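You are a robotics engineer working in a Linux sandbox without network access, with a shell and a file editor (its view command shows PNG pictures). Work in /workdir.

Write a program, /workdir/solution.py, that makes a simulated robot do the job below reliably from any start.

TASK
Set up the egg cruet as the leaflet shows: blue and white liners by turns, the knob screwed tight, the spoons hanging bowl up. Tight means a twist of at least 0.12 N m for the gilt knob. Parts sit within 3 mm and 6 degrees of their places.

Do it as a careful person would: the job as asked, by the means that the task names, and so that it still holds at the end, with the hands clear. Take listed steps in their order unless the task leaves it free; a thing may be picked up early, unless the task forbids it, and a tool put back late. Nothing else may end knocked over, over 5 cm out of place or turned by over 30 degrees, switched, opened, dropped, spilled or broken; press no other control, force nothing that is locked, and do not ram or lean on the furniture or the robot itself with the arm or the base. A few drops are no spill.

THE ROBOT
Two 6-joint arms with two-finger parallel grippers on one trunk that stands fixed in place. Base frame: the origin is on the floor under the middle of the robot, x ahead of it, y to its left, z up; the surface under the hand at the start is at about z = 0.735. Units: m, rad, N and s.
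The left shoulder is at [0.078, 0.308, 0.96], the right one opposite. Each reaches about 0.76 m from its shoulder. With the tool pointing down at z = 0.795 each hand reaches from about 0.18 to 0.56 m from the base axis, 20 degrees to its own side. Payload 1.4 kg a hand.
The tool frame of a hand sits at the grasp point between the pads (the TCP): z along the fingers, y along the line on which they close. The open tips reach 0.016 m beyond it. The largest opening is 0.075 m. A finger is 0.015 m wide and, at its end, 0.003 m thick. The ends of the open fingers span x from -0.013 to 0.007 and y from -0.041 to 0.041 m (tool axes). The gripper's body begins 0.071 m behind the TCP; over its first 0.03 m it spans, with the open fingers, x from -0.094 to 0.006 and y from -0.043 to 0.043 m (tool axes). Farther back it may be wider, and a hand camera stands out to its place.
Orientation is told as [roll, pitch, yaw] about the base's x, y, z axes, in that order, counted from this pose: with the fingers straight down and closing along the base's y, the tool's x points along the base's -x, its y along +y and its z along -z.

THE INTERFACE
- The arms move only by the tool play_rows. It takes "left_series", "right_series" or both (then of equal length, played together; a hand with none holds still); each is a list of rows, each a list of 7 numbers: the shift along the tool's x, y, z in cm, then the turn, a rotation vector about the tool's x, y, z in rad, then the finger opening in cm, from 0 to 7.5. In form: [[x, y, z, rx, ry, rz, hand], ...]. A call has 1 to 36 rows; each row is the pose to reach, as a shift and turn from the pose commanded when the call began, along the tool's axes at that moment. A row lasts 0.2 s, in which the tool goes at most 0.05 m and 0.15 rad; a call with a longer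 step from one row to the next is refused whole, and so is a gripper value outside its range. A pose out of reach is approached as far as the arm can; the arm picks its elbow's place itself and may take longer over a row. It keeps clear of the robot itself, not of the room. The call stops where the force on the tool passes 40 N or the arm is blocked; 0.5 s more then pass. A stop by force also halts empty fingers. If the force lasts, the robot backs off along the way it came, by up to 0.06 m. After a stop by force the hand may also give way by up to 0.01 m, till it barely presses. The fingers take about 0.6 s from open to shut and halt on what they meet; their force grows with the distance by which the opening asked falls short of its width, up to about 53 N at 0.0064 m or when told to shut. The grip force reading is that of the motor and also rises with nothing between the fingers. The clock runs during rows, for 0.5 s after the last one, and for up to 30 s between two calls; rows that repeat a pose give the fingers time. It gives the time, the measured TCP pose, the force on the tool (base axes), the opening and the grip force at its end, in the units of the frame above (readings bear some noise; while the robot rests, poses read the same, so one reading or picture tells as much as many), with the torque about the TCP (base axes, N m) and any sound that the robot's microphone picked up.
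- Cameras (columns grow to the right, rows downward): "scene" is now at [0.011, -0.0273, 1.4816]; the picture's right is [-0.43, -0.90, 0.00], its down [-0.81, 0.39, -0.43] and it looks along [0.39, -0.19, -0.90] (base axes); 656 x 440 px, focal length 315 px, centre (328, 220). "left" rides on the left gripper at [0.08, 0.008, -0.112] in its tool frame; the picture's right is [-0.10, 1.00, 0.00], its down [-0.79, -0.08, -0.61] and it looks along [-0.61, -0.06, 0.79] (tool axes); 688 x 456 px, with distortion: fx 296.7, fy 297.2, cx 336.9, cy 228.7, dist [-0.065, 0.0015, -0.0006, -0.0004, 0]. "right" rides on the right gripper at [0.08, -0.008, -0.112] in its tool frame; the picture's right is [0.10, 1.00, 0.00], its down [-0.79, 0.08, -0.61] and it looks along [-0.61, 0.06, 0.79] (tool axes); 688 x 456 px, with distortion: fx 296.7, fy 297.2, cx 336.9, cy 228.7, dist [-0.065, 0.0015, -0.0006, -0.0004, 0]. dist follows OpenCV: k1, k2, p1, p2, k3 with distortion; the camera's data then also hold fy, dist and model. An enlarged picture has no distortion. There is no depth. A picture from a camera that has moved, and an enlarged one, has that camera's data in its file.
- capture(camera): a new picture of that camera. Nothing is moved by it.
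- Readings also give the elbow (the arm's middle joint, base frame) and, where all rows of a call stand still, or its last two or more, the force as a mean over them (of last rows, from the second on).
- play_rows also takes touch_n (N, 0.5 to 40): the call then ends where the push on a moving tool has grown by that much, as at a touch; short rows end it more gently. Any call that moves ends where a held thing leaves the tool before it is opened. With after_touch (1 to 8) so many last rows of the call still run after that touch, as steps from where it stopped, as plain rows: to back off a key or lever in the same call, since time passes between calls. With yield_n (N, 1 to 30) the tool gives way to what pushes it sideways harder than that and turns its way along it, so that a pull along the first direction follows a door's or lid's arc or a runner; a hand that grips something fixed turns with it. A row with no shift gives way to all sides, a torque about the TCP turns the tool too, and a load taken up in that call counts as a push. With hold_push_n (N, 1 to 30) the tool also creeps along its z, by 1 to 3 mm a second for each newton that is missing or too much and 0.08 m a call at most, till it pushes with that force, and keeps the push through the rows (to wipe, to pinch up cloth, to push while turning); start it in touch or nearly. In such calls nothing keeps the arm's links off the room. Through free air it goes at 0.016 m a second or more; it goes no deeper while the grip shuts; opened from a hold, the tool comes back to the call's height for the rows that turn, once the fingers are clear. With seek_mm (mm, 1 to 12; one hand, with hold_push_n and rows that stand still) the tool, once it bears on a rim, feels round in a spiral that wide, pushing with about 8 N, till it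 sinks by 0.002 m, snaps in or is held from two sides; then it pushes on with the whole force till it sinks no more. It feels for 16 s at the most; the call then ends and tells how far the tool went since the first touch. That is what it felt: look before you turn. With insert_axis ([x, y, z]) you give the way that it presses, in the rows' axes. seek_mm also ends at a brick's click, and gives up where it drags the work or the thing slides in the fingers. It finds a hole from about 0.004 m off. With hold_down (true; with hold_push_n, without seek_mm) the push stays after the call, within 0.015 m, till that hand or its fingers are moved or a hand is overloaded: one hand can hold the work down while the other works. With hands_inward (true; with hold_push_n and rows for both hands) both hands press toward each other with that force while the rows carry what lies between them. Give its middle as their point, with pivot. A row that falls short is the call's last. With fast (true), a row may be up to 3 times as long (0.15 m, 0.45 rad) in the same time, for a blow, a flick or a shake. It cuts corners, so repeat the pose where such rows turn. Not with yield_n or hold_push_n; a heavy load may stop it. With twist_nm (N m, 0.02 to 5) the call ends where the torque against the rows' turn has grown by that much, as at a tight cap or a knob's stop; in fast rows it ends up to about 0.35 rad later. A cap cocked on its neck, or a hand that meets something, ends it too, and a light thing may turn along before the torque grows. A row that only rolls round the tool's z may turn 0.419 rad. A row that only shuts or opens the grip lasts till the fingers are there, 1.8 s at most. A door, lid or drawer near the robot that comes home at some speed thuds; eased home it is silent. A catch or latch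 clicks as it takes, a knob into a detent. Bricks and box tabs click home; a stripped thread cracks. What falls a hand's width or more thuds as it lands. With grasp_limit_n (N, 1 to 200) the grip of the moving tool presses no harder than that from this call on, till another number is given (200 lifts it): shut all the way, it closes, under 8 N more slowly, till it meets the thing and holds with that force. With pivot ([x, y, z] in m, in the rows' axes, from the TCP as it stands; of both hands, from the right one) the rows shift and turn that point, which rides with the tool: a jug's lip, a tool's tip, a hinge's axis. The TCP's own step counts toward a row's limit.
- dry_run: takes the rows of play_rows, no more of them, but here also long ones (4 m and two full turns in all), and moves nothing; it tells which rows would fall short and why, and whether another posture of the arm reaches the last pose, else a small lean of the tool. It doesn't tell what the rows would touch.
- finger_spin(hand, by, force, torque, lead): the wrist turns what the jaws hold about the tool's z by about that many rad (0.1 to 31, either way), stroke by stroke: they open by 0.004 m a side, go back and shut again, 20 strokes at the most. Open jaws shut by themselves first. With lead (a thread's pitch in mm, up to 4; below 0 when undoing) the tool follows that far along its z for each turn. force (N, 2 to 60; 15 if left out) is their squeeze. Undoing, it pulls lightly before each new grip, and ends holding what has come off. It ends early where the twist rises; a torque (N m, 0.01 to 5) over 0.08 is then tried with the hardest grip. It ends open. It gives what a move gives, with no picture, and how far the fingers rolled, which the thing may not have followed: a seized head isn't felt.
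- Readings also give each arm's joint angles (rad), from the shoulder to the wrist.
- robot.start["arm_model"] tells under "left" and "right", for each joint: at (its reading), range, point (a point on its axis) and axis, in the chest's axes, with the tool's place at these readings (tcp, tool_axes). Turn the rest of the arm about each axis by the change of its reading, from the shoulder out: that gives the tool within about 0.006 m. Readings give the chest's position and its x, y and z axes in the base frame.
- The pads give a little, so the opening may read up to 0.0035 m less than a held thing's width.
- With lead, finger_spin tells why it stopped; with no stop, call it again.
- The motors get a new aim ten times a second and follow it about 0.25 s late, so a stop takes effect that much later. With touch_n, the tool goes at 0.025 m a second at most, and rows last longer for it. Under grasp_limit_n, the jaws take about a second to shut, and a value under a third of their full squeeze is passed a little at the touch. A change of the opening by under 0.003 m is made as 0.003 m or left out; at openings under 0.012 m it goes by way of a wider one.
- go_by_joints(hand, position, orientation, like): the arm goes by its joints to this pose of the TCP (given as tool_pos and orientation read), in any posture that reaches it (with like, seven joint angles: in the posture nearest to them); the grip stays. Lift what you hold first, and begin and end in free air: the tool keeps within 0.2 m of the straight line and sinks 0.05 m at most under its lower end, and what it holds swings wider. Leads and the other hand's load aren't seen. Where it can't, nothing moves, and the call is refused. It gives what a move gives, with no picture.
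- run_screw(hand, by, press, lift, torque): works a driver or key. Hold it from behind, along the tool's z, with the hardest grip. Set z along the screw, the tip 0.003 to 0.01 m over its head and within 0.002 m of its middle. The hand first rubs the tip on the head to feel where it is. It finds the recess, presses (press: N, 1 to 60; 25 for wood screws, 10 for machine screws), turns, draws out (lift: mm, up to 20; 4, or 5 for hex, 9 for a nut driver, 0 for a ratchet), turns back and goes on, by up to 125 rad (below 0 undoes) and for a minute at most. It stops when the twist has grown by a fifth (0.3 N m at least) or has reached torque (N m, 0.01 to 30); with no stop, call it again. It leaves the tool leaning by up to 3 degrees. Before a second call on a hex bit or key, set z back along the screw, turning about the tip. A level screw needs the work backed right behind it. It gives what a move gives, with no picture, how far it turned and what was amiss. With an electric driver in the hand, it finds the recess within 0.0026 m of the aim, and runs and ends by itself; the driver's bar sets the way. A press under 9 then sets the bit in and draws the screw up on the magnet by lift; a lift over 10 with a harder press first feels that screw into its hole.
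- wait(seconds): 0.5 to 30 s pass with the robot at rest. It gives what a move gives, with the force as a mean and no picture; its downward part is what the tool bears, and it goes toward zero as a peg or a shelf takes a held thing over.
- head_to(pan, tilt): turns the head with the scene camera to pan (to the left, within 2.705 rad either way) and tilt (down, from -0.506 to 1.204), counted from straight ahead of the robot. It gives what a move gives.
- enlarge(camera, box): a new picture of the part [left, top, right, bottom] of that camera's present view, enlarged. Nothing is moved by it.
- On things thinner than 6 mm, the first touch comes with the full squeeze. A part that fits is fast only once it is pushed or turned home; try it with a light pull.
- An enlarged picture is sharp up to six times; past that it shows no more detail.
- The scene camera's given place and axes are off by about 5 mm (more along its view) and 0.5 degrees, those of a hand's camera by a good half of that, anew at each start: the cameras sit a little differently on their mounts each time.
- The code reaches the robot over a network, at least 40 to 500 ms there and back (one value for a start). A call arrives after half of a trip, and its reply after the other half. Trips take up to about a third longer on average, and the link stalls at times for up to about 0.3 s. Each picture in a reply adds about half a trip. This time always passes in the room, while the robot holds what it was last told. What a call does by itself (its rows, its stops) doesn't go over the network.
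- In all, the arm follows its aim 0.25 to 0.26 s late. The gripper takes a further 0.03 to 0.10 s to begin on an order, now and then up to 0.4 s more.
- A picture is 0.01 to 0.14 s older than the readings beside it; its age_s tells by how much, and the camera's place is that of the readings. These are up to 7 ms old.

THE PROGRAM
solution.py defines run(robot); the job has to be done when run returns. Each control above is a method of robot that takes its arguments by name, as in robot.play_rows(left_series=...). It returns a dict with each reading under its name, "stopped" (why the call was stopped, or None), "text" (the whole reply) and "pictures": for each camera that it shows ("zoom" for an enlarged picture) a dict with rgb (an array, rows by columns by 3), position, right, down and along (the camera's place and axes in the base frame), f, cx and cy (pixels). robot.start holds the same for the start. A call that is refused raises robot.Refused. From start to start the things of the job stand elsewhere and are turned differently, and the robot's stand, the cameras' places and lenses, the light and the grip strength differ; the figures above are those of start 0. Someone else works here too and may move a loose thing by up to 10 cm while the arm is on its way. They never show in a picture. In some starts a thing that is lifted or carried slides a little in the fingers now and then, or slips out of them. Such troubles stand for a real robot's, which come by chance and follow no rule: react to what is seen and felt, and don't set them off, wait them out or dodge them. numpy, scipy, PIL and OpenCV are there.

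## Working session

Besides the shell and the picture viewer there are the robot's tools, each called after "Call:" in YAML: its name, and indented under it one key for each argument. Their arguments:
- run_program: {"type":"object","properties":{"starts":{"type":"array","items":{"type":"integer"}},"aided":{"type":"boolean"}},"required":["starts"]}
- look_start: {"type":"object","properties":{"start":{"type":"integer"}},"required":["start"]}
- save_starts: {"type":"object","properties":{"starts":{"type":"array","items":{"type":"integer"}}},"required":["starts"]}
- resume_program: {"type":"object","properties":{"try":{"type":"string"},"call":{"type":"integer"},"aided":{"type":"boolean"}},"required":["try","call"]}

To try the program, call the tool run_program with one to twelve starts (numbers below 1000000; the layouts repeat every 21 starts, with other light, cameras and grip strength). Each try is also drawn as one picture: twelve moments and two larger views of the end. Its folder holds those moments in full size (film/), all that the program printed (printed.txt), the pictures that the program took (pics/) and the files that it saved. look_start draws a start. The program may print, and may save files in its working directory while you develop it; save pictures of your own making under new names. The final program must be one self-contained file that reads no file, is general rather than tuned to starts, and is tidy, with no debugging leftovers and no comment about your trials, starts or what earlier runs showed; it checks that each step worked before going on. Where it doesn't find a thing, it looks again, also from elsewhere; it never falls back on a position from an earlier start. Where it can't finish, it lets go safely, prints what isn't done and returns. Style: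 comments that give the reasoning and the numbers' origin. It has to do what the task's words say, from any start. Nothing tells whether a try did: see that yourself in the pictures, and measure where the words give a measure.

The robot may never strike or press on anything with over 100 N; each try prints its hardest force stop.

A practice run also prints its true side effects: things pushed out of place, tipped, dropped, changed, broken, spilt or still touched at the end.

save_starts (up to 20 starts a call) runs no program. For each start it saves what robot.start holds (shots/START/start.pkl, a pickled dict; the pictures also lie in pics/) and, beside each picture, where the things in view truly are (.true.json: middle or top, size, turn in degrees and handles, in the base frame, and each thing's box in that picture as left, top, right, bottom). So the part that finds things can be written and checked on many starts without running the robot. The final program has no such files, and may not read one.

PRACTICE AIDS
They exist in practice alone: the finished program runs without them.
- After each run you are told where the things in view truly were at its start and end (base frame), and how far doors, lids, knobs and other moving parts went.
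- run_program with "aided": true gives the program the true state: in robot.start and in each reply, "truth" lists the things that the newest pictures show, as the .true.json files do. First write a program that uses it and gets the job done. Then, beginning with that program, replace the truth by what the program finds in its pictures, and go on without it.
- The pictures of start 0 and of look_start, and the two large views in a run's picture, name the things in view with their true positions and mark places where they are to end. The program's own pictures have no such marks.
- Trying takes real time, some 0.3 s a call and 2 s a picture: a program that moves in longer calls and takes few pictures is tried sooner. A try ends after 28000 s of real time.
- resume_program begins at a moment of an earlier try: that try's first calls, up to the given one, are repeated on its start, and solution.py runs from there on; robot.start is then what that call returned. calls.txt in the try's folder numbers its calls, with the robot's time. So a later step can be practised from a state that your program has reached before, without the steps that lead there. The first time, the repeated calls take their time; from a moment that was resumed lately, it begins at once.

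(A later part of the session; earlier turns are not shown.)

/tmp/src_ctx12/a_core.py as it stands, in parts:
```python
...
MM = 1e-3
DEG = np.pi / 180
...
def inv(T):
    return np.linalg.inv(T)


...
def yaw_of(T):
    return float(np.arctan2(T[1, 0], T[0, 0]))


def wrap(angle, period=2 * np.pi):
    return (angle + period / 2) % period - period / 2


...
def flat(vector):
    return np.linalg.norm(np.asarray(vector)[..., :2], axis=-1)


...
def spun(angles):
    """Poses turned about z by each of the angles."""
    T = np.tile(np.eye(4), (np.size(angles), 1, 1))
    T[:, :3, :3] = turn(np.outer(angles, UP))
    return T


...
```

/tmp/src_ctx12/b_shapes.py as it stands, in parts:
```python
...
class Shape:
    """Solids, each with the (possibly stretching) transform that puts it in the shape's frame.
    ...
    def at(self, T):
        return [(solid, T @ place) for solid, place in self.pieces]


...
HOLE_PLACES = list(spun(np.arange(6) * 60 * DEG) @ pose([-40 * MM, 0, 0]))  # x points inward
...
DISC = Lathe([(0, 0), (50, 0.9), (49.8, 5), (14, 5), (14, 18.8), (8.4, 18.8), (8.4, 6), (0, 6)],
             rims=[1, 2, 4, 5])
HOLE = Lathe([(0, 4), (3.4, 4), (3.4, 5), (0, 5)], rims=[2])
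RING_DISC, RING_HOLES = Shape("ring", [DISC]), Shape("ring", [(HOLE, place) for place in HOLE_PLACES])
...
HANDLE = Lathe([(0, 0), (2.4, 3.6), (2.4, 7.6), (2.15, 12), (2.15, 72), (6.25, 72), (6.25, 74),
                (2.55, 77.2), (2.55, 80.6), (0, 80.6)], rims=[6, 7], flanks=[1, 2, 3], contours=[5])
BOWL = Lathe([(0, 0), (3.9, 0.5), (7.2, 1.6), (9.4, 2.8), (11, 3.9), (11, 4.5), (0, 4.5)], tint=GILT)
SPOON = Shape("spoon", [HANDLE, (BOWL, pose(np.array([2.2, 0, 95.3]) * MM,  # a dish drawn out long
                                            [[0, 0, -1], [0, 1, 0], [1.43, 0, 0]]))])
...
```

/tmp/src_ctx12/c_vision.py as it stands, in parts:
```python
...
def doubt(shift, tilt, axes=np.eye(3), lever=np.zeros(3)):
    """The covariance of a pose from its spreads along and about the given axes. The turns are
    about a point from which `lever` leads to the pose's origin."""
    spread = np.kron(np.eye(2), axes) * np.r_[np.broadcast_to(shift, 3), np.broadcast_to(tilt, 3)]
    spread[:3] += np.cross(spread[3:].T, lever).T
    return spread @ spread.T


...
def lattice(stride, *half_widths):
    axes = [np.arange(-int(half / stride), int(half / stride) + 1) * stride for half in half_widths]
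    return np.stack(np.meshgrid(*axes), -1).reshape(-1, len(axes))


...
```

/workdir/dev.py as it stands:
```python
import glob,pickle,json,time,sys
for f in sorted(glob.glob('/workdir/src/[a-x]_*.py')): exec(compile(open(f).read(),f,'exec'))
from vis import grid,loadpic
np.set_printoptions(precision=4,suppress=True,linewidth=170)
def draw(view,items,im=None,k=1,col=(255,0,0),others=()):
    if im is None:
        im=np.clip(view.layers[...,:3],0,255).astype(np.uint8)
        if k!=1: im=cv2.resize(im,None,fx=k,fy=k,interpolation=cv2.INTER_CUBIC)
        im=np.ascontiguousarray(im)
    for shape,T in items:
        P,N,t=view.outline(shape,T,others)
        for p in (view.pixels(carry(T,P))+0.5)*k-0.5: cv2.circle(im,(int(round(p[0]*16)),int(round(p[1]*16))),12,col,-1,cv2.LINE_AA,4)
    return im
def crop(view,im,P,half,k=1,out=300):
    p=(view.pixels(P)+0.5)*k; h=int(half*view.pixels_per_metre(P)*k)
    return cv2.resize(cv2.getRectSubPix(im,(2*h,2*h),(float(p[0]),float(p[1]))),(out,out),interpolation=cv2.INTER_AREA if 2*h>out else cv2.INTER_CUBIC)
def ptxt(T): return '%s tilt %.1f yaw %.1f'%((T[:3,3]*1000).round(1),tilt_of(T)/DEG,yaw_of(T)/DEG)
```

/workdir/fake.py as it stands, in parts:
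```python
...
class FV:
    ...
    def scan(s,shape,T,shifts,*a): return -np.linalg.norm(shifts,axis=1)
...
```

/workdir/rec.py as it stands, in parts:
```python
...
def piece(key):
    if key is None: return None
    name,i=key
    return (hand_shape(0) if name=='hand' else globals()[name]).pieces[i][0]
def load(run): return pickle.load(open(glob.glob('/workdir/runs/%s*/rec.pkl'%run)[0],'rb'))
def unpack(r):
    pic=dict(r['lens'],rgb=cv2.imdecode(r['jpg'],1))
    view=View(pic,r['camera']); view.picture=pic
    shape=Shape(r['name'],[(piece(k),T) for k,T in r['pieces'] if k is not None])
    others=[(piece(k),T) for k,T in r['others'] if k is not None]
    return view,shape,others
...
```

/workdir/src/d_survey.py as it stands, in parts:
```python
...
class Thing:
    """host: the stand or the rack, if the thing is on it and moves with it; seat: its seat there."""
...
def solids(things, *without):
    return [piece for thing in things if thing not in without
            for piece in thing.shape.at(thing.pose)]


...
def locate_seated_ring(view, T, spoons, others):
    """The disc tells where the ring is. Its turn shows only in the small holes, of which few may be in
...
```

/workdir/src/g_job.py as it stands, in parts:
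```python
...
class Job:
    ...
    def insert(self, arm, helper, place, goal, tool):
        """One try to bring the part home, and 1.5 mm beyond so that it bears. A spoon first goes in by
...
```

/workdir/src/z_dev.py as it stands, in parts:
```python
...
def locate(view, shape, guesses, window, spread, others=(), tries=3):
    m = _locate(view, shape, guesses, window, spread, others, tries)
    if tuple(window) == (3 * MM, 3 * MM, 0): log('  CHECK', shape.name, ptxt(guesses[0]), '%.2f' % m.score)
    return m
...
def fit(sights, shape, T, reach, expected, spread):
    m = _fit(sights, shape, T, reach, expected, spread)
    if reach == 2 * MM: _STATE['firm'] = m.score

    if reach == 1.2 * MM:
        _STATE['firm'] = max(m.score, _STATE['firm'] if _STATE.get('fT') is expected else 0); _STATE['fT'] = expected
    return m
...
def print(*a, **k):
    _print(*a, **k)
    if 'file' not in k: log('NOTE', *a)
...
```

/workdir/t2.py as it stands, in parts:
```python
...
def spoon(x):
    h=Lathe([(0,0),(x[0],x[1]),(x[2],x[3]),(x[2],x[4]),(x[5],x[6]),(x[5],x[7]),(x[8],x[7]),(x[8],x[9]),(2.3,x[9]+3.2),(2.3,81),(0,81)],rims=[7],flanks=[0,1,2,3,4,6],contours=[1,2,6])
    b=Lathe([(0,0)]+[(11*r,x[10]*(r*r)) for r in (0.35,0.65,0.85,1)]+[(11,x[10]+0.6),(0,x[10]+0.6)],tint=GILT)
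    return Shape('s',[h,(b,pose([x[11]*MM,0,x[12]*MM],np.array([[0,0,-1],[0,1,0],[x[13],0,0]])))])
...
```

```bash
cd /workdir; cat > /tmp/play2.py <<'E'
import sys,re; sys.path.insert(0,'/workdir')
from rec import *
from multiprocessing import Pool
def new_ring(view, T, spoons, others, with_bowls=True):
    hiding, shifts = others + solids(spoons), lattice(0.4 * MM, 0.5 * MM, 0.5 * MM, 0)
    hanging = Shape("spoons", [(solid, inv(T) @ place) for solid, place in solids(spoons) if with_bowls or solid is HANDLE])
    bowls = [] if with_bowls else [piece for piece in solids(spoons) if piece[0] is BOWL]
    holes = Shape("holes", [(HOLE, place) for place in HOLE_PLACES
                            if all(flat((T @ place - spoon.pose)[:3, 3]) > 0.02 for spoon in spoons)])
    T = locate(view, RING_DISC, [T], [2 * MM] * 3, doubt(1 * MM, [0.01, 0.01, 0.001]), hiding).pose
    def score(option):
        return sum(view.scan(shape, option, shifts, stride, cover + [(DISC, T)]).max()
                   for shape, stride, cover in ((holes, 0.4 * MM, hiding), (hanging, 1.2 * MM, others+bowls)) if shape.pieces)
    options=T @ spun(np.arange(-12, 12.1, 0.5) * DEG); sc=[score(o) for o in options]
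    T = options[np.argmax(sc if holes.pieces else np.convolve(sc,[1,2,3,2,1],'same'))]
    return fit([(view, hiding)], Shape("ring", [DISC] + holes.pieces), T, 0.8 * MM, T, doubt(1 * MM, [0.005, 0.005, 0.03]))
def one(run):
    R=load(run); out=[]; seen=set(); S=None
    for i,r in enumerate(R):
        if r['name']=='stand' and r['hand']: S=r['pose']
        if r['name']=='stand' and not r['hand'] and tuple(r['window'])==(0.006,0.006,0) and len(r['guesses'])==7 and r['n'] not in seen:
            seen.add(r['n']); view,shape,_=unpack(r)
            if not any(p[0] is HANDLE for p in shape.pieces): continue
            S0=r['pose']; pieces=shape.at(S0); T=[p[1] for p in pieces if p[0] is DISC][0]
            spoons=[Thing(SPOON,p[1]) for p in pieces if p[0] is HANDLE]; rest=[p for p in pieces if p[0] not in (HANDLE,BOWL,HOLE,DISC)]
            out.append('| HEAD n%d %.1f\n   '%(len(spoons),wrap(yaw_of(inv(S0)@new_ring(view,T,spoons,rest).pose),60*DEG)/DEG))
            if len(spoons)==6: break
        if r['name']=='ring' and r['hand'] and len(r['pieces'])==1 and r['tag']=='seat':
            view,shape,others=unpack(r); T=r['guesses'][0]
            isin=lambda p: abs((inv(T)@p[1])[2,3]+0.067)<0.004 and flat((inv(T)@p[1])[:3,3])<0.05
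            idx=[k for k,p in enumerate(others) if p[0] is HANDLE and isin(p)]
            if not any(p[0] is HANDLE and flat((inv(T)@p[1])[:3,3])<0.06 for p in others): continue
            spoons=[Thing(SPOON,others[k][1]) for k in idx]; rest=[p for k,p in enumerate(others) if k not in idx and k-1 not in idx]
            post=not any(p[0] is HANDLE and flat((inv(T)@p[1])[:3,3])<0.06 for p in rest)
            y=lambda m: wrap(yaw_of(inv(S)@m.pose),60*DEG)/DEG
            a=locate_seated_ring(view,T,spoons,rest); b=new_ring(view,T,spoons,rest); c=new_ring(view,T,spoons,rest,False)
            out.append(('POST ' if post else '')+'%.1f/%.1f/%.1f'%(y(a),y(b),y(c)))
    return run+'\n    '+' '.join(out)
if __name__=='__main__':
    for t in Pool(2).map(one,sys.argv[1:]): print(t)
E
export OMP_NUM_THREADS=1 OPENBLAS_NUM_THREADS=1; time timeout 575 python /tmp/play2.py 033_start3 033_start14 033_start1 033_start2 032_start21 032_start35
```

```text
033_start3
    -0.0/-0.0/-0.0 -0.2/-0.2/-0.2 0.0/0.0/0.0 -0.2/-0.2/-0.2 -0.1/-0.1/-0.1 -0.2/-0.2/-0.2 POST -0.2/-0.2/-0.2 | HEAD n1 0.3
    -0.1/-0.1/-0.1 0.0/0.0/0.0 -0.2/-0.2/-0.2 0.1/0.1/0.1 -0.2/-0.2/-0.2 0.1/0.1/0.1 POST -0.2/-0.2/-0.2 | HEAD n2 -0.0
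    -0.1/-0.1/-0.1 -0.2/-0.1/-0.1 -0.2/-0.2/-0.2 -0.1/-0.1/-0.1 -0.1/-0.1/-0.1 -0.2/-0.2/-0.2 POST 0.1/0.0/0.0 | HEAD n3 -0.3
    -0.3/-0.3/-0.3 -0.3/-0.4/-0.4 -0.2/-0.2/-0.2 -0.4/-0.4/-0.4 -0.2/-0.2/-0.2 -0.3/-0.3/-0.3 POST 0.2/0.2/0.2 | HEAD n4 1.0
    0.6/0.6/0.6 0.4/0.5/0.4 0.6/0.6/0.6 0.1/0.1/0.1 0.8/0.8/0.8 0.5/0.4/0.4 POST 1.1/1.2/1.2 | HEAD n5 0.8
    1.2/1.2/1.2 0.4/0.5/0.5 1.2/1.2/1.2 0.5/0.6/0.6 1.0/1.0/1.0 0.6/0.4/0.4 1.3/1.2/1.3 0.4/0.4/0.4 1.8/1.8/1.8 1.3/2.9/2.9 POST -0.6/0.3/0.3 | HEAD n6 -0.6
   
033_start14
    0.2/0.2/0.2 0.3/0.3/0.3 0.7/0.7/0.7 0.3/0.3/0.3 2.4/2.4/2.4 2.0/2.0/2.0 POST 3.3/3.3/3.3 | HEAD n1 4.2
    3.2/3.1/3.2 4.0/4.0/4.0 3.8/3.8/3.8 4.0/4.0/4.0 3.8/3.8/3.8 3.9/3.9/3.9 3.9/3.9/3.9 3.9/3.9/3.9 3.7/3.7/3.7 3.5/3.5/3.5 POST -1.8/-1.8/-1.8 | HEAD n2 -1.9
    -2.8/-2.8/-2.8 -2.2/-2.2/-2.2 -2.8/-2.8/-2.8 -2.2/-2.2/-2.2 -2.1/-2.1/-2.1 -1.5/-1.5/-1.5 POST 0.5/0.5/0.5 | HEAD n3 1.8
    0.8/0.9/0.8 1.3/1.3/1.3 0.7/0.7/0.7 1.4/1.4/1.4 1.1/1.1/1.1 1.2/1.3/1.3 0.4/0.5/0.5 1.0/1.0/1.0 0.5/0.5/0.5 1.0/1.0/1.0 0.9/0.9/0.9 1.1/1.1/1.1 POST 1.6/1.6/1.6 | HEAD n4 2.2
    0.8/0.8/0.8 1.6/1.6/1.6 0.8/0.8/0.8 1.3/1.7/1.7 0.9/0.9/0.9 1.4/1.6/1.7 POST 1.5/1.5/1.5 | HEAD n5 2.0
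    1.2/1.2/1.2 -1.5/2.5/2.5 0.7/0.7/0.7 -1.4/1.2/2.2 1.3/1.3/1.3 -1.5/1.2/2.2 POST -3.5/-0.7/-0.7 | HEAD n6 0.5
   
033_start1
    -0.3/-0.3/-0.3 -0.0/-0.0/-0.0 -0.2/-0.2/-0.2 -0.0/-0.0/-0.0 0.9/0.9/0.9 1.2/1.2/1.2 POST 1.0/1.0/1.0 | HEAD n1 0.8
    1.1/1.1/1.1 0.7/0.8/0.8 1.1/1.1/1.1 0.8/0.8/0.8 1.1/1.1/1.1 0.7/0.7/0.7 1.0/1.0/1.0 0.6/0.6/0.6 1.0/1.0/1.0 0.7/0.7/0.6 POST 0.9/0.9/0.9 | HEAD n2 0.5
    0.8/0.8/0.8 0.9/0.9/0.9 0.8/0.8/0.8 0.9/0.9/0.9 0.8/0.8/0.8 0.9/0.9/0.9 POST 1.7/1.7/1.7 | HEAD n3 1.7
    1.7/1.7/1.7 1.9/1.9/1.9 1.8/1.8/1.8 1.9/1.9/1.9 1.6/1.6/1.6 1.1/1.1/1.1 POST 0.1/0.1/0.1 | HEAD n4 -0.3
    0.0/0.0/0.0 0.5/0.5/0.5 0.0/0.0/0.0 0.5/0.5/0.5 -0.4/-0.4/-0.4 -0.0/-0.0/-0.0 POST -0.4/-0.4/-0.4 | HEAD n5 -0.6
    0.1/0.1/0.1 -0.1/-0.2/-0.2 -2.2/-2.2/-2.2 -0.2/-0.1/-0.1 -0.9/-0.9/-0.9 -0.2/-0.1/-0.1 POST 3.4/-1.0/-0.5 | HEAD n6 -0.6
   
033_start2
    0.3/0.3/0.3 -0.1/-0.1/-0.1 -1.8/-1.8/-1.8 0.1/0.1/0.1 0.1/0.1/0.1 0.1/0.1/0.1 -1.0/-1.0/-1.0 -0.1/-0.1/-0.1 -2.9/-2.9/-2.9 -1.7/-1.7/-1.7 POST -3.6/-3.7/-3.7 | HEAD n1 -2.3
    -2.2/-2.2/-2.2 -2.5/-2.5/-2.6 -1.2/-3.0/-1.2 -2.4/-2.4/-2.4 -3.1/-3.1/-3.1 -2.4/-2.4/-2.4 POST -0.3/-0.3/-0.3 | HEAD n2 -0.2
    -0.0/-0.0/-0.0 -0.0/-0.0/-0.0 0.2/0.2/0.2 -0.1/-0.0/-0.0 0.1/0.1/0.1 0.5/0.5/0.5 POST 1.2/1.2/1.2 | HEAD n3 1.0
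    0.3/0.3/0.3 0.4/0.4/0.4 0.3/0.3/0.3 0.5/0.5/0.5 0.1/0.1/0.1 0.0/0.0/0.0 POST 0.1/0.1/0.1 | HEAD n4 -0.1
    1.0/1.0/1.0 -0.6/-0.6/-0.6 1.1/1.1/1.1 -0.6/-0.6/-0.6 0.4/0.4/0.4 -1.2/-1.8/-1.8 POST -1.5/-1.5/-1.5 | HEAD n5 -0.9
    -1.4/-1.4/-1.4 -1.4/-1.4/-1.3 -0.9/-0.9/-0.9 -1.4/-1.4/-1.4 -1.3/-1.3/-1.1 -1.4/-1.4/-1.4 POST 5.9/-0.2/0.3 | HEAD n6 0.6
   
032_start21
    0.5/0.5/0.5 -0.4/-0.4/-0.4 0.7/0.7/0.7 -0.4/-0.4/-0.4 0.8/0.8/0.8 -0.3/-0.3/-0.3 POST 0.9/0.9/0.9 | HEAD n1 1.4
    0.6/0.6/0.6 0.9/0.9/0.9 2.5/0.4/2.5 1.0/1.0/1.0 2.7/0.5/2.7 1.0/1.0/1.0 0.7/0.7/0.7 1.0/1.1/1.1 2.6/0.8/0.8 1.0/1.0/1.0 POST 4.1/4.1/4.1 | HEAD n2 4.1
    4.4/5.0/4.4 4.2/4.2/4.2 4.5/4.5/4.5 4.3/4.3/4.3 2.6/2.6/2.6 2.4/2.4/2.4 POST 2.3/2.3/2.3 | HEAD n2 2.6
    2.6/2.6/2.6 2.3/2.3/2.3 2.6/2.6/2.6 2.5/2.5/2.5 3.4/3.4/3.4 3.2/3.2/3.2 POST 3.4/3.4/3.4 | HEAD n4 3.1
    3.9/3.9/3.9 3.5/3.5/3.5 3.7/3.8/3.8 3.4/3.4/3.4 4.0/4.0/4.0 3.8/3.8/3.8 3.9/3.9/3.9 3.6/3.6/3.6 3.8/3.8/3.8 3.5/3.5/3.5 4.3/4.3/4.3 3.7/3.7/3.7 4.2/4.2/4.2 3.7/3.7/3.7 4.1/4.1/4.1 3.7/3.7/3.7 | HEAD n4 3.5
    3.8/3.8/3.8 3.3/3.3/3.3 4.0/4.0/4.0 3.4/3.4/3.3 5.5/5.5/5.5 4.8/4.8/4.8 POST 8.4/5.5/5.0 | HEAD n5 2.2
    2.9/2.8/2.8 3.4/3.1/3.1 3.0/3.0/3.0 2.4/2.4/2.6 2.7/2.7/2.7 2.8/2.2/2.8 POST 1.4/3.7/3.7 | HEAD n6 3.8
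   
032_start35
    0.4/0.4/0.4 0.1/0.1/0.1 0.5/0.5/0.5 0.1/0.1/0.1 0.1/0.1/0.1 0.1/0.1/0.1 POST 0.5/0.5/0.5 | HEAD n1 -0.1
    0.2/0.2/0.2 -0.2/-0.2/-0.2 0.2/0.2/0.2 -0.2/-0.2/-0.2 0.4/0.4/0.4 -0.0/-0.0/-0.0 POST -0.5/-0.5/-0.5 | HEAD n2 -1.7
    -1.6/-1.6/-1.6 -1.7/-1.7/-1.7 -1.6/-1.6/-1.6 -1.7/-1.7/-1.7 -1.5/-1.5/-1.5 -1.3/-1.3/-1.3 POST -0.9/-0.9/-0.9 | HEAD n3 -0.8
    -1.3/-1.1/-1.1 -1.0/-1.0/-1.0 -1.5/-1.5/-0.7 -0.9/-0.9/-0.9 -1.3/-1.3/-1.3 -1.0/-1.0/-1.0 POST -0.3/-0.3/-0.3 | HEAD n4 0.2
    -0.7/-0.8/-0.8 0.2/0.2/0.1 0.8/0.7/0.8 0.2/0.2/0.2 -0.1/-0.0/-0.0 0.2/0.2/0.2 POST 2.2/2.2/3.9 | HEAD n5 2.6
    2.0/2.0/2.0 3.1/3.2/3.2 2.9/2.8/2.8 3.1/3.2/3.2 2.8/2.8/2.8 3.0/3.0/3.0 POST 6.2/3.8/3.8 | HEAD n6 2.7
   
real	7m13.352s
user	13m21.837s
sys	0m4.760s
```

```bash
cd /workdir; wc -l src/*.py; cat /tmp/play2.py | head -120
```

```text
   193 src/a_core.py
   249 src/b_shapes.py
   297 src/c_vision.py
   471 src/d_survey.py
   264 src/e_arm.py
   215 src/f_plan.py
   556 src/g_job.py
   148 src/z_dev.py
    21 src/z_exp.py
  2414 total
import sys,re; sys.path.insert(0,'/workdir')
from rec import *
from multiprocessing import Pool
def new_ring(view, T, spoons, others, with_bowls=True):
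    hiding, shifts = others + solids(spoons), lattice(0.4 * MM, 0.5 * MM, 0.5 * MM, 0)
    hanging = Shape("spoons", [(solid, inv(T) @ place) for solid, place in solids(spoons) if with_bowls or solid is HANDLE])
    bowls = [] if with_bowls else [piece for piece in solids(spoons) if piece[0] is BOWL]
    holes = Shape("holes", [(HOLE, place) for place in HOLE_PLACES
                            if all(flat((T @ place - spoon.pose)[:3, 3]) > 0.02 for spoon in spoons)])
    T = locate(view, RING_DISC, [T], [2 * MM] * 3, doubt(1 * MM, [0.01, 0.01, 0.001]), hiding).pose
    def score(option):
        return sum(view.scan(shape, option, shifts, stride, cover + [(DISC, T)]).max()
                   for shape, stride, cover in ((holes, 0.4 * MM, hiding), (hanging, 1.2 * MM, others+bowls)) if shape.pieces)
    options=T @ spun(np.arange(-12, 12.1, 0.5) * DEG); sc=[score(o) for o in options]
    T = options[np.argmax(sc if holes.pieces else np.convolve(sc,[1,2,3,2,1],'same'))]
    return fit([(view, hiding)], Shape("ring", [DISC] + holes.pieces), T, 0.8 * MM, T, doubt(1 * MM, [0.005, 0.005, 0.03]))
def one(run):
    R=load(run); out=[]; seen=set(); S=None
    for i,r in enumerate(R):
        if r['name']=='stand' and r['hand']: S=r['pose']
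        if r['name']=='stand' and not r['hand'] and tuple(r['window'])==(0.006,0.006,0) and len(r['guesses'])==7 and r['n'] not in seen:
            seen.add(r['n']); view,shape,_=unpack(r)
            if not any(p[0] is HANDLE for p in shape.pieces): continue
            S0=r['pose']; pieces=shape.at(S0); T=[p[1] for p in pieces if p[0] is DISC][0]
            spoons=[Thing(SPOON,p[1]) for p in pieces if p[0] is HANDLE]; rest=[p for p in pieces if p[0] not in (HANDLE,BOWL,HOLE,DISC)]
            out.append('| HEAD n%d %.1f\n   '%(len(spoons),wrap(yaw_of(inv(S0)@new_ring(view,T,spoons,rest).pose),60*DEG)/DEG))
            if len(spoons)==6: break
        if r['name']=='ring' and r['hand'] and len(r['pieces'])==1 and r['tag']=='seat':
            view,shape,others=unpack(r); T=r['guesses'][0]
            isin=lambda p: abs((inv(T)@p[1])[2,3]+0.067)<0.004 and flat((inv(T)@p[1])[:3,3])<0.05
            idx=[k for k,p in enumerate(others) if p[0] is HANDLE and isin(p)]
            if not any(p[0] is HANDLE and flat((inv(T)@p[1])[:3,3])<0.06 for p in others): continue
            spoons=[Thing(SPOON,others[k][1]) for k in idx]; rest=[p for k,p in enumerate(others) if k not in idx and k-1 not in idx]
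            post=not any(p[0] is HANDLE and flat((inv(T)@p[1])[:3,3])<0.06 for p in rest)
            y=lambda m: wrap(yaw_of(inv(S)@m.pose),60*DEG)/DEG
            a=locate_seated_ring(view,T,spoons,rest); b=new_ring(view,T,spoons,rest); c=new_ring(view,T,spoons,rest,False)
            out.append(('POST ' if post else '')+'%.1f/%.1f/%.1f'%(y(a),y(b),y(c)))
    return run+'\n    '+' '.join(out)
if __name__=='__main__':
    for t in Pool(2).map(one,sys.argv[1:]): print(t)
```

```bash
cd /workdir; cat src/a_core.py src/b_shapes.py
```

```text
"""Sets up the egg cruet in the leaflet's order: six cups on the stand's pegs, blue and white liners in
them by turns, the spoon ring on the post, the knob screwed tight on top, six spoons bowl up in the ring.

Things are found by fitting the outlines of simple solids to the pictures' edges. Before each move the
head looks over the table, so whatever was moved or has fallen is dealt with where it is now. The arms'
readings are off by more than the parts' play, so each hand first finds its own errors by the stand, and
then lines up every part with its seat by sight. Each step is checked; one that has failed raises
Trouble, and the job goes on from a fresh look.

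Units are m, rad and N unless a comment says otherwise.
"""
from collections import Counter, namedtuple
from contextlib import suppress
from copy import copy
from functools import cache, cached_property
from itertools import product

import cv2
import numpy as np
from scipy.linalg import eigvalsh
from scipy.ndimage import maximum_filter
from scipy.optimize import least_squares, linear_sum_assignment
from scipy.spatial import ConvexHull, cKDTree
from scipy.spatial.transform import Rotation

MM = 1e-3
DEG = np.pi / 180
UP = np.array([0.0, 0.0, 1.0])
FINGERS_DOWN = np.diag([-1.0, 1.0, -1.0])  # the tool's axes at orientation [0, 0, 0]


class Trouble(Exception):
    """A step did not work out; the text says what was seen or felt."""


class NotFound(Trouble):
    """A part that is needed has not been seen anywhere."""


# ---------------------------------------------------------------- poses (4 x 4 matrices)

def pose(position=(0, 0, 0), rotation=np.eye(3)):
    T = np.eye(4)
    T[:3, :3], T[:3, 3] = rotation, position
    return T


def turn(rotvec):
    return Rotation.from_rotvec(np.array(rotvec, float)).as_matrix()


def rotvec(R):
    return Rotation.from_matrix(np.array(R)).as_rotvec()


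def inv(T):
    return np.linalg.inv(T)


def carry(T, points):
    """The points of a frame, told in the frame that T is told in."""
    return np.asarray(points) @ T[:3, :3].T + T[:3, 3]


def shifted(T, shift):
    return pose(T[:3, 3] + shift, T[:3, :3])


def nudged(T, change):
    """T after a shift change[:3] and a turn change[3:] about its own origin, in outer axes."""
    return pose(T[:3, 3] + change[:3], turn(change[3:]) @ T[:3, :3])


def swung(T, point, rotvec_):
    """T turned about an axis through the point, in outer axes."""
    return pose(point, turn(rotvec_)) @ shifted(T, -point)


def difference(A, B):
    """The change by which nudged(B, change) is A."""
    return np.r_[A[:3, 3] - B[:3, 3], rotvec(A[:3, :3] @ B[:3, :3].T)]


def tilt_of(T):
    return float(np.arccos(np.clip(T[2, 2], -1, 1)))


def yaw_of(T):
    return float(np.arctan2(T[1, 0], T[0, 0]))


def wrap(angle, period=2 * np.pi):
    return (angle + period / 2) % period - period / 2


def leaning(yaw, pitch):
    """Tool axes that close level, face along yaw and point that way by pitch."""
    return turn(yaw * UP) @ turn([0, -pitch, 0]) @ FINGERS_DOWN


def aligned(T, like):
    """T turned about its own axis to the turn that `like` has."""
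    return T @ spun(yaw_of(inv(T) @ like))[0]


def polar(radius, angle, z=0.0):
    return np.stack(np.broadcast_arrays(radius * np.cos(angle), radius * np.sin(angle), z), -1)


def flat(vector):
    return np.linalg.norm(np.asarray(vector)[..., :2], axis=-1)


def unit(vector):
    return vector / np.linalg.norm(vector, axis=-1, keepdims=True)


def spun(angles):
    """Poses turned about z by each of the angles."""
    T = np.tile(np.eye(4), (np.size(angles), 1, 1))
    T[:, :3, :3] = turn(np.outer(angles, UP))
    return T


def angle_about(axis, u, v):
    """The turn about the axis that brings u into line with v."""
    return np.arctan2(np.cross(u, v) @ axis, np.sum(u * v, -1) - (u @ axis) * (v @ axis))


# ---------------------------------------------------------------- the arm's kinematics

class Chain:
    """One arm as robot.start["arm_model"] gives it; works on many postures at once. The joints are
    a swivel, three parallel hinges, a side hinge and a roll whose axis meets that of the last."""

    JOINTS = [0, 1, 3, 4, 5, 6]  # the third of the seven listed joints does not move

    def __init__(self, start, side, offsets=0.0, footing=np.eye(4)):
        model = start["arm_model"][side]
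        chest = footing @ pose(start["chest position"], np.array(start["chest axes"]).T)
        self.zero = np.array(model["at"])[self.JOINTS] - offsets
        self.low, self.high = np.array(model["range"])[self.JOINTS].T
        self.points = carry(chest, np.array(model["point"])[self.JOINTS])
        axes = np.array(model["axis"])[self.JOINTS] @ chest[:3, :3].T
        self.axes = axes / np.linalg.norm(axes, axis=1, keepdims=True)
        self.tool = chest @ pose(model["tcp"], turn(rotvec(np.array(model["tool_axes"]).T)))

    def forward(self, q):
        q = np.atleast_2d(q)
        T = np.tile(np.eye(4), (len(q), 1, 1))
        for axis, point, angle in zip(self.axes, self.points, (q - self.zero).T):
            joint = np.tile(np.eye(4), (len(q), 1, 1))
            joint[:, :3, :3] = turn(angle[:, None] * axis)
            joint[:, :3, 3] = point - joint[:, :3, :3] @ point
            T = T @ joint
        return T @ self.tool

    def postures(self, goals, spare=0.0):
        """The elbow-up posture for each goal, with the arm at least `spare` (m) short of being straight,
        and how much farther it might reach."""
        swivel, hinge, _, _, side, roll = self.axes
        base, shoulder, elbow, wrist, on_side, on_roll = self.points
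        centre = on_roll + roll * ((on_side - on_roll) @ roll)
        motion = np.reshape(goals, (-1, 4, 4)) @ inv(self.tool)
        moved = motion[:, :3, :3] @ centre + motion[:, :3, 3]
        q0 = angle_about(swivel, np.cross(hinge, UP), moved - base)
        back = turn(-q0[:, None] * swivel)
        R, moved = back @ motion[:, :3, :3], (back @ (moved - base)[..., None])[..., 0] + base
        # Only the side hinge can take the roll axis out of the plane of the three hinges.
        way = np.sign(np.cross(side, roll) @ hinge)
        q4 = way * (np.arcsin(np.clip(R @ roll @ hinge, -1, 1)) - np.arcsin(roll @ hinge))
        bent = turn(q4[:, None] * side)
        pitch = angle_about(hinge, bent @ roll, R @ roll)
        q5 = angle_about(roll, hinge @ R, hinge @ bent)
        span = moved - turn(pitch[:, None] * hinge) @ (centre - wrist) - shoulder
        upper, lower = (np.linalg.norm(np.cross(v, hinge)) for v in (elbow - shoulder, wrist - elbow))
        distance = np.linalg.norm(np.cross(span, hinge), axis=1)
        longest = upper + lower - spare
        cosine = (np.minimum(distance, longest) ** 2 - upper ** 2 - lower ** 2) / (2 * upper * lower)
        bend = np.arccos(np.clip(cosine, -1, 1)) - angle_about(hinge, elbow - shoulder, wrist - elbow)
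        q1 = angle_about(hinge, elbow - shoulder + turn(bend[:, None] * hinge) @ (wrist - elbow), span)
        q = self.zero + np.c_[q0, q1, bend, pitch - q1 - bend, q4, q5]
        return wrap(q - (self.low + self.high) / 2) + (self.low + self.high) / 2, longest - distance

    def inverse(self, goals):
        """The posture for each goal, or the nearest one that the joints allow, and the reserve (m) to
        the end of reach or of a joint's range (below 0: the goal is missed)."""
        q, farther = self.postures(goals, 4 * MM)  # the joints get too quick where the arm is straight
        low, high = self.low + 0.02, np.tile(self.high - 0.02, (len(q), 1))
        # Unless the hand is rolled aside, its camera meets the forearm before the wrist's range ends.
        high[:, 3] = np.minimum(high[:, 3], 1.36 + 0.25 * q[:, 5] ** 2)
        to_stop = 0.15 * np.minimum(q - low, high - q).min(1)  # 0.15 m: about the hand's length
        return np.clip(q, low, high), np.minimum(farther, to_stop)


# ---------------------------------------------------------------- solids that shapes are made of

PLAIN, GILT, DARK = range(3)  # an edge is any change of colour, the end of gilt or the end of black


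def along(a, b, spacing):
    """The middles of equal stretches from a to b, none longer than spacing."""
    count = int(np.ceil(np.linalg.norm(b - a) / spacing))
    return a + (np.arange(count)[:, None] + 0.5) / count * (b - a)


class Lathe:
    """A turned solid. Its section is listed as (r, z) in mm, from the axis round the outside and
    back. Pictures show the circles of the corners `rims`, the sides of the faces `flanks`, and the
    corners `contours` where they are on the silhouette. Gilt solids show their whole silhouette. The
    faces `undersides` mirror the table, and so have sides to be seen only while the solid lies."""

    CELL = 0.2 * MM

    def __init__(self, section, rims=(), flanks=(), contours=None, undersides=(), tint=PLAIN):
        self.section, self.undersides, self.tint = np.array(section, float) * MM, undersides, tint
        run = np.diff(self.section, axis=0)
        self.normals = run[:, ::-1] * [1, -1] / np.linalg.norm(run, axis=1, keepdims=True)
        self.rims, self.flanks = rims, range(len(run)) if tint == GILT else flanks
        self.contours = contours or range(1, len(run) if tint == GILT else 0)
        self.low, self.high = self.section[:, 1].min(), self.section[:, 1].max()
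        self.radius = self.section[:, 0].max()
        cells = np.round((self.section - [0, self.low]) / self.CELL).astype(np.int32)
        self.filled = cv2.fillPoly(np.zeros(cells.max(0)[::-1] + 2, np.uint8), [cells], 1)

    def surface(self, spacing):
        rings = np.vstack([along(a, b, spacing) for a, b in zip(self.section, self.section[1:])]
                          + [self.section])
        return np.vstack([polar(r, np.linspace(0, 2 * np.pi, int(7 * r / spacing) + 2), z)
                          for r, z in rings])

    def edges(self, eye, spacing, lying):
        """Points on the edges seen from eye, the edges' directions and the outward normals."""
        bearing, found = np.arctan2(eye[1], eye[0]), [np.zeros((0, 9))]
        for i in (*self.rims, *self.contours):
            (r, z), faces = self.section[i], self.normals[[i - 1, i % len(self.normals)]]
            count = int(np.clip(2 * np.pi * r / spacing, 16, 160))
            angle = bearing + np.arange(count) * 2 * np.pi / count
            if i in self.contours:  # on the silhouette one face is turned to the eye, one away
                front = [np.sum(polar(a, angle, b) * (eye - polar(r, angle, z)), 1) > 0
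                         for a, b in faces]
                angle = angle[front[0] != front[1]]
            out = faces.sum(0) / np.linalg.norm(faces.sum(0))
            found.append(np.c_[polar(r, angle, z), polar(1, angle + np.pi / 2),
                               polar(out[0], angle, out[1])])
        for i in (*self.flanks, *self.undersides * lying):
            a, b = self.normals[i]
            r, z = along(*self.section[i:i + 2], spacing).T
            cosine = (a * r + b * (z - eye[2])) / (a * flat(eye) + 1e-12)  # where sight grazes
            r, z, cosine = (v[np.abs(cosine) < 0.97] for v in (r, z, cosine))
            for angle in (bearing + np.arccos(cosine), bearing - np.arccos(cosine)):
                found.append(np.c_[polar(r, angle, z), polar(-b, angle, a), polar(a, angle, b)])
        return np.split(np.vstack(found), 3, axis=1)

    def hides(self, points, eye):
        ray = eye - points
        with np.errstate(all="ignore"):  # the stretch of each ray inside the bounding cylinder
            ends = (np.array([[self.low], [self.high]]) - points[:, 2]) / ray[:, 2]
            middle = -np.sum(points[:, :2] * ray[:, :2], 1) / flat(ray) ** 2
            half = np.sqrt(middle ** 2 + (self.radius ** 2 - flat(points) ** 2) / flat(ray) ** 2)
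            first = np.maximum(np.maximum(ends.min(0), middle - half), 0)
            last = np.minimum(np.minimum(ends.max(0), middle + half), 1)
        hidden = first < last
        steps = np.linspace(first[hidden], last[hidden], 40, axis=1)[..., None]
        inside = points[hidden, None] + steps * ray[hidden, None]
        hidden[hidden] = self.filled[np.round((inside[..., 2] - self.low) / self.CELL).astype(int),
                                     np.round(flat(inside) / self.CELL).astype(int)].any(1)
        return hidden


class Block:
    """A convex solid round the given corners (mm). Pictures show the `lines`: (from, to, outward)."""

    def __init__(self, corners, lines=(), tint=PLAIN):
        self.corners, self.tint = np.array(corners, float) * MM, tint
        self.hull = ConvexHull(self.corners)
        self.lines = np.reshape(lines, (-1, 3, 3)) * [[MM], [MM], [1]]

    def surface(self, spacing):
        points = [self.corners]
        for a, b, c in self.corners[self.hull.simplices]:
            count = int(max(map(np.linalg.norm, (b - a, c - a, c - b))) / spacing) + 1
            i, j = np.tril_indices(count + 1)
            points.append(a + (np.outer(i, b - a) + np.outer(j, c - b)) / count)
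        return np.vstack(points)

    def edges(self, eye, spacing, lying):
        found = [np.r_[point, b - a, out] for a, b, out in self.lines
                 for point in along(a, b, spacing)]
        return np.split(np.reshape(found, (-1, 9)), 3, axis=1)

    def hides(self, points, eye):
        normals, offsets = self.hull.equations[:, :3], self.hull.equations[:, 3]
        rise = (eye - points) @ normals.T + 1e-12
        crossing = -(points @ normals.T + offsets) / rise
        first = np.where(rise < 0, crossing, 0).max(1, initial=0)
        return first < np.where(rise > 0, crossing, 1).min(1, initial=1)


def box(xs, ys, zs):
    return [(x, y, z) for x in xs for y in ys for z in zs]


class Shape:
    """Solids, each with the (possibly stretching) transform that puts it in the shape's frame.
    grain: how far the true outline may stray from theirs."""

    def __init__(self, name, pieces, grain=0.4 * MM):
        self.name, self.grain = name, grain
        self.pieces = [p if isinstance(p, tuple) else (p, np.eye(4)) for p in pieces]

    @cached_property
    def cloud(self):
        return self.surface(1.5 * MM)

    @cached_property
    def middle(self):
        return self.cloud.mean(0)

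    def surface(self, spacing):
        points = np.vstack([carry(T, solid.surface(spacing)) for solid, T in self.pieces])
        return points[np.unique(np.round(points / (0.7 * spacing)), axis=0, return_index=True)[1]]

    def at(self, T):
        return [(solid, T @ place) for solid, place in self.pieces]


# ---------------------------------------------------------------- the things of the job
# All sizes are in mm, measured on pictures from several sides and rounded. Each thing's frame has
# its origin in the middle of its foot and z up its axis; the stand's origin is on top of its plate.

MAT, TABLE = -16 * MM, -24 * MM  # their heights, from the top of the plate
PEG_PLACES = [pose(polar(78 * MM, (30 + 60 * k) * DEG)) for k in range(6)]
HOLE_PLACES = list(spun(np.arange(6) * 60 * DEG) @ pose([-40 * MM, 0, 0]))  # x points inward

PLATE = Lathe([(0, -16), (110.5, -16), (110.5, -8), (104, 1.2), (101, 0), (0, 0)], rims=[3])
POST = Lathe([(0, 0), (20, 0), (19, 3), (7, 13), (10, 35), (7, 72), (13, 83), (13, 85), (7, 85),
              (7, 91), (3, 91), (3, 101), (0, 101)])
PEG = Lathe([(0, 2), (3.5, 2), (3.5, 10.5), (2.5, 12), (0, 12)], contours=[2, 3], tint=GILT)
STAND = Shape("stand", [PLATE, POST] + [(PEG, place) for place in PEG_PLACES])

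CUP = Shape("cup", [Lathe(
    [(0, 0), (18.2, 0), (18.2, 1.6), (10.5, 6), (7.5, 12), (7.5, 16.5), (13, 19), (18, 23),
     (21.6, 28), (21.6, 40.5), (22.6, 41.5), (22.6, 42.8), (19.4, 42.8), (19, 28), (0, 24)],
    rims=[2, 11, 12], flanks=[8], undersides=[2, 3, 4, 6, 7])])
LINER = Lathe([(0, 0), (17.2, 1.3), (17.9, 20.6), (20, 24.8), (20.6, 34.8), (18.2, 34.8), (16, 4),
               (0, 3)], rims=[1, 4, 5], flanks=[1, 2, 3])
BLUE_LINER, WHITE_LINER = Shape("blue liner", [LINER]), Shape("white liner", [LINER])

DISC = Lathe([(0, 0), (50, 0.9), (49.8, 5), (14, 5), (14, 18.8), (8.4, 18.8), (8.4, 6), (0, 6)],
             rims=[1, 2, 4, 5])
HOLE = Lathe([(0, 4), (3.4, 4), (3.4, 5), (0, 5)], rims=[2])
RING_DISC, RING_HOLES = Shape("ring", [DISC]), Shape("ring", [(HOLE, place) for place in HOLE_PLACES])
RING = Shape("ring", RING_DISC.pieces + RING_HOLES.pieces)

BORE = Lathe([(0, 0), (3.4, 0), (3.4, 0.5), (0, 0.5)], rims=[1])
DOME = [(11.4, 17.9), (13.1, 21.3), (13.1, 32.6), (10.8, 36.6), (6.1, 39.1), (0, 40.7)]
KNOB = Shape("knob", [BORE, Lathe([(0, 0), (7, 0), (7.6, 0.9), (7.6, 13.9), *DOME], tint=GILT)],
             grain=0.9 * MM)  # it is fluted
# On the post the knob's stem stands before its own mirror image, so only the head has an outline.
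KNOB_HEAD = Shape("knob", [Lathe([(0, 17.9), *DOME], tint=GILT)], KNOB.grain)

# The tip mirrors whatever lies behind it, so the outline is that of the stem and the collar.
HANDLE = Lathe([(0, 0), (2.4, 3.6), (2.4, 7.6), (2.15, 12), (2.15, 72), (6.25, 72), (6.25, 74),
                (2.55, 77.2), (2.55, 80.6), (0, 80.6)], rims=[6, 7], flanks=[1, 2, 3], contours=[5])
BOWL = Lathe([(0, 0), (3.9, 0.5), (7.2, 1.6), (9.4, 2.8), (11, 3.9), (11, 4.5), (0, 4.5)], tint=GILT)
SPOON = Shape("spoon", [HANDLE, (BOWL, pose(np.array([2.2, 0, 95.3]) * MM,  # a dish drawn out long
                                            [[0, 0, -1], [0, 1, 0], [1.43, 0, 0]]))])
BOWL_POINTS = SPOON.cloud[SPOON.cloud[:, 2] > 81 * MM]  # only these are gilt


def border(corners):
    """The sides of a flat face as lines of a Block."""
    corners = np.array(corners, float)
    return [(a, b, a + b - 2 * corners.mean(0)) for a, b in zip(corners, np.roll(corners, 1, 0))]


SLOT_PLACES = [pose([0, (k - 2.5) * 50 * MM, 0]) for k in range(6)]
RACK = Shape("rack", [Block(
    box((-14, 14), (-139, 139), (0, 46)),
    border([(-14, -139, 46), (-14, 139, 46), (14, 139, 46), (14, -139, 46)])
    + [((-14, -139, 0), (-14, 139, 0), (-1, 0, 0))])]
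    + [(HOLE, shifted(place, 41 * MM * UP)) for place in SLOT_PLACES])
FULL_RACK = Shape("rack", RACK.pieces + [piece for slot in SLOT_PLACES for piece in SPOON.at(slot)])
LEAFLET = Shape("leaflet", [(Block(
    box((0, 3), (-214, 214), (0, 303)),
    border([(0, -214, 0), (0, 214, 0), (0, 214, 303), (0, -214, 303)])),
    pose(rotation=turn([0, 40 * DEG, 0])))])

# The leaflet's steps, in its order. A seat is a pose on the stand and the depth over which the part
# slides onto it. The knob's seat is where its thread starts.
Seat = namedtuple("Seat", "shape place entry")
STEPS = [
    [Seat(CUP, place, 12 * MM) for place in PEG_PLACES],
    [Seat((BLUE_LINER, WHITE_LINER)[k % 2], shifted(place, 24 * MM * UP), 19 * MM)
     for k, place in enumerate(PEG_PLACES)],
    [Seat(RING, pose(85 * MM * UP), 16 * MM)],
    [Seat(KNOB, pose(97 * MM * UP), 5 * MM)],
    [Seat(SPOON, shifted(place, 18 * MM * UP), 72 * MM) for place in HOLE_PLACES],
]
SEATS = sum(STEPS, [])
KIT = Counter(seat.shape for seat in SEATS)


# ---------------------------------------------------------------- the hand, in its tool frame

def finger(way):
    """One finger (way: 1 or -1 along y) with the jaws shut; its lines are the outline that the
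    hand's camera sees round the tip."""
    corners = [(x, way * y, z) for z, back, thick in ((16, -5, 3), (0, -17, 5), (-12, -26, 7))
               for x in (back, 7) for y in (0, thick)]
    lines = [((3.6, 0, 14.9), (-5.5, 0, 14.4), (0, -1, 0)), ((-5.5, 0, 14.4), (-24.7, 0, -10), (0, -1, 0)),
             ((5, 0.3, 16.7), (5, 2.3, 16.7), (0, 0, 1)), ((7, 2.4, 13), (7, 6.2, -8), (0, 1, 0))]
    root = [(x, way * y, z) for z, back, thick in ((-12, -26, 7), (-58, -82, 30))
            for x in (back, 6) for y in (0, thick)]
    speck = box((0, 1), (0, 1), (-90, -91))  # out of sight, so that nothing hides the lines
    return Block(corners), Block(root), Block(speck, np.array(lines) * [1, way, 1], DARK)


FINGERS = {way: finger(way) for way in (1, -1)}
PALM = [Block(box((-94, 6), (-52, 52), (-100, -60))),
        (Lathe([(0, -260), (42, -260), (42, -190), (31, -170), (31, -100), (0, -100)]),
         pose([-44 * MM, 0, 0])),  # the gripper's motor and the wrist, round the roll axis
        Block(box((-15, 70), (-18, 18), (-138, -112))),  # the camera's bracket
        Block(box((62, 114), (-30, 30), (-146, -100)))]  # the camera, on either hand


@cache
def hand_shape(millimetres):
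    """The hand with its jaws open by so many mm."""
    return Shape("hand", PALM + [(block, pose([0, way * millimetres * MM / 2, 0]))
                                 for way in FINGERS for block in FINGERS[way][:2]])


def finger_lines(opening):
    return Shape("fingers", [(FINGERS[way][2], pose([0, way * opening / 2, 0])) for way in FINGERS])


# The robot's own deck and the foot of an arm, in the base frame.
ARM_FOOT = Lathe([(0, 860), (48, 860), (48, 1000), (0, 1000)])
DECK = Shape("deck", [Block(box((-100, 165), (-420, 420), (850, 860)))]
             + [(ARM_FOOT, pose([0.06, y, 0])) for y in (0.3, -0.3)])
```

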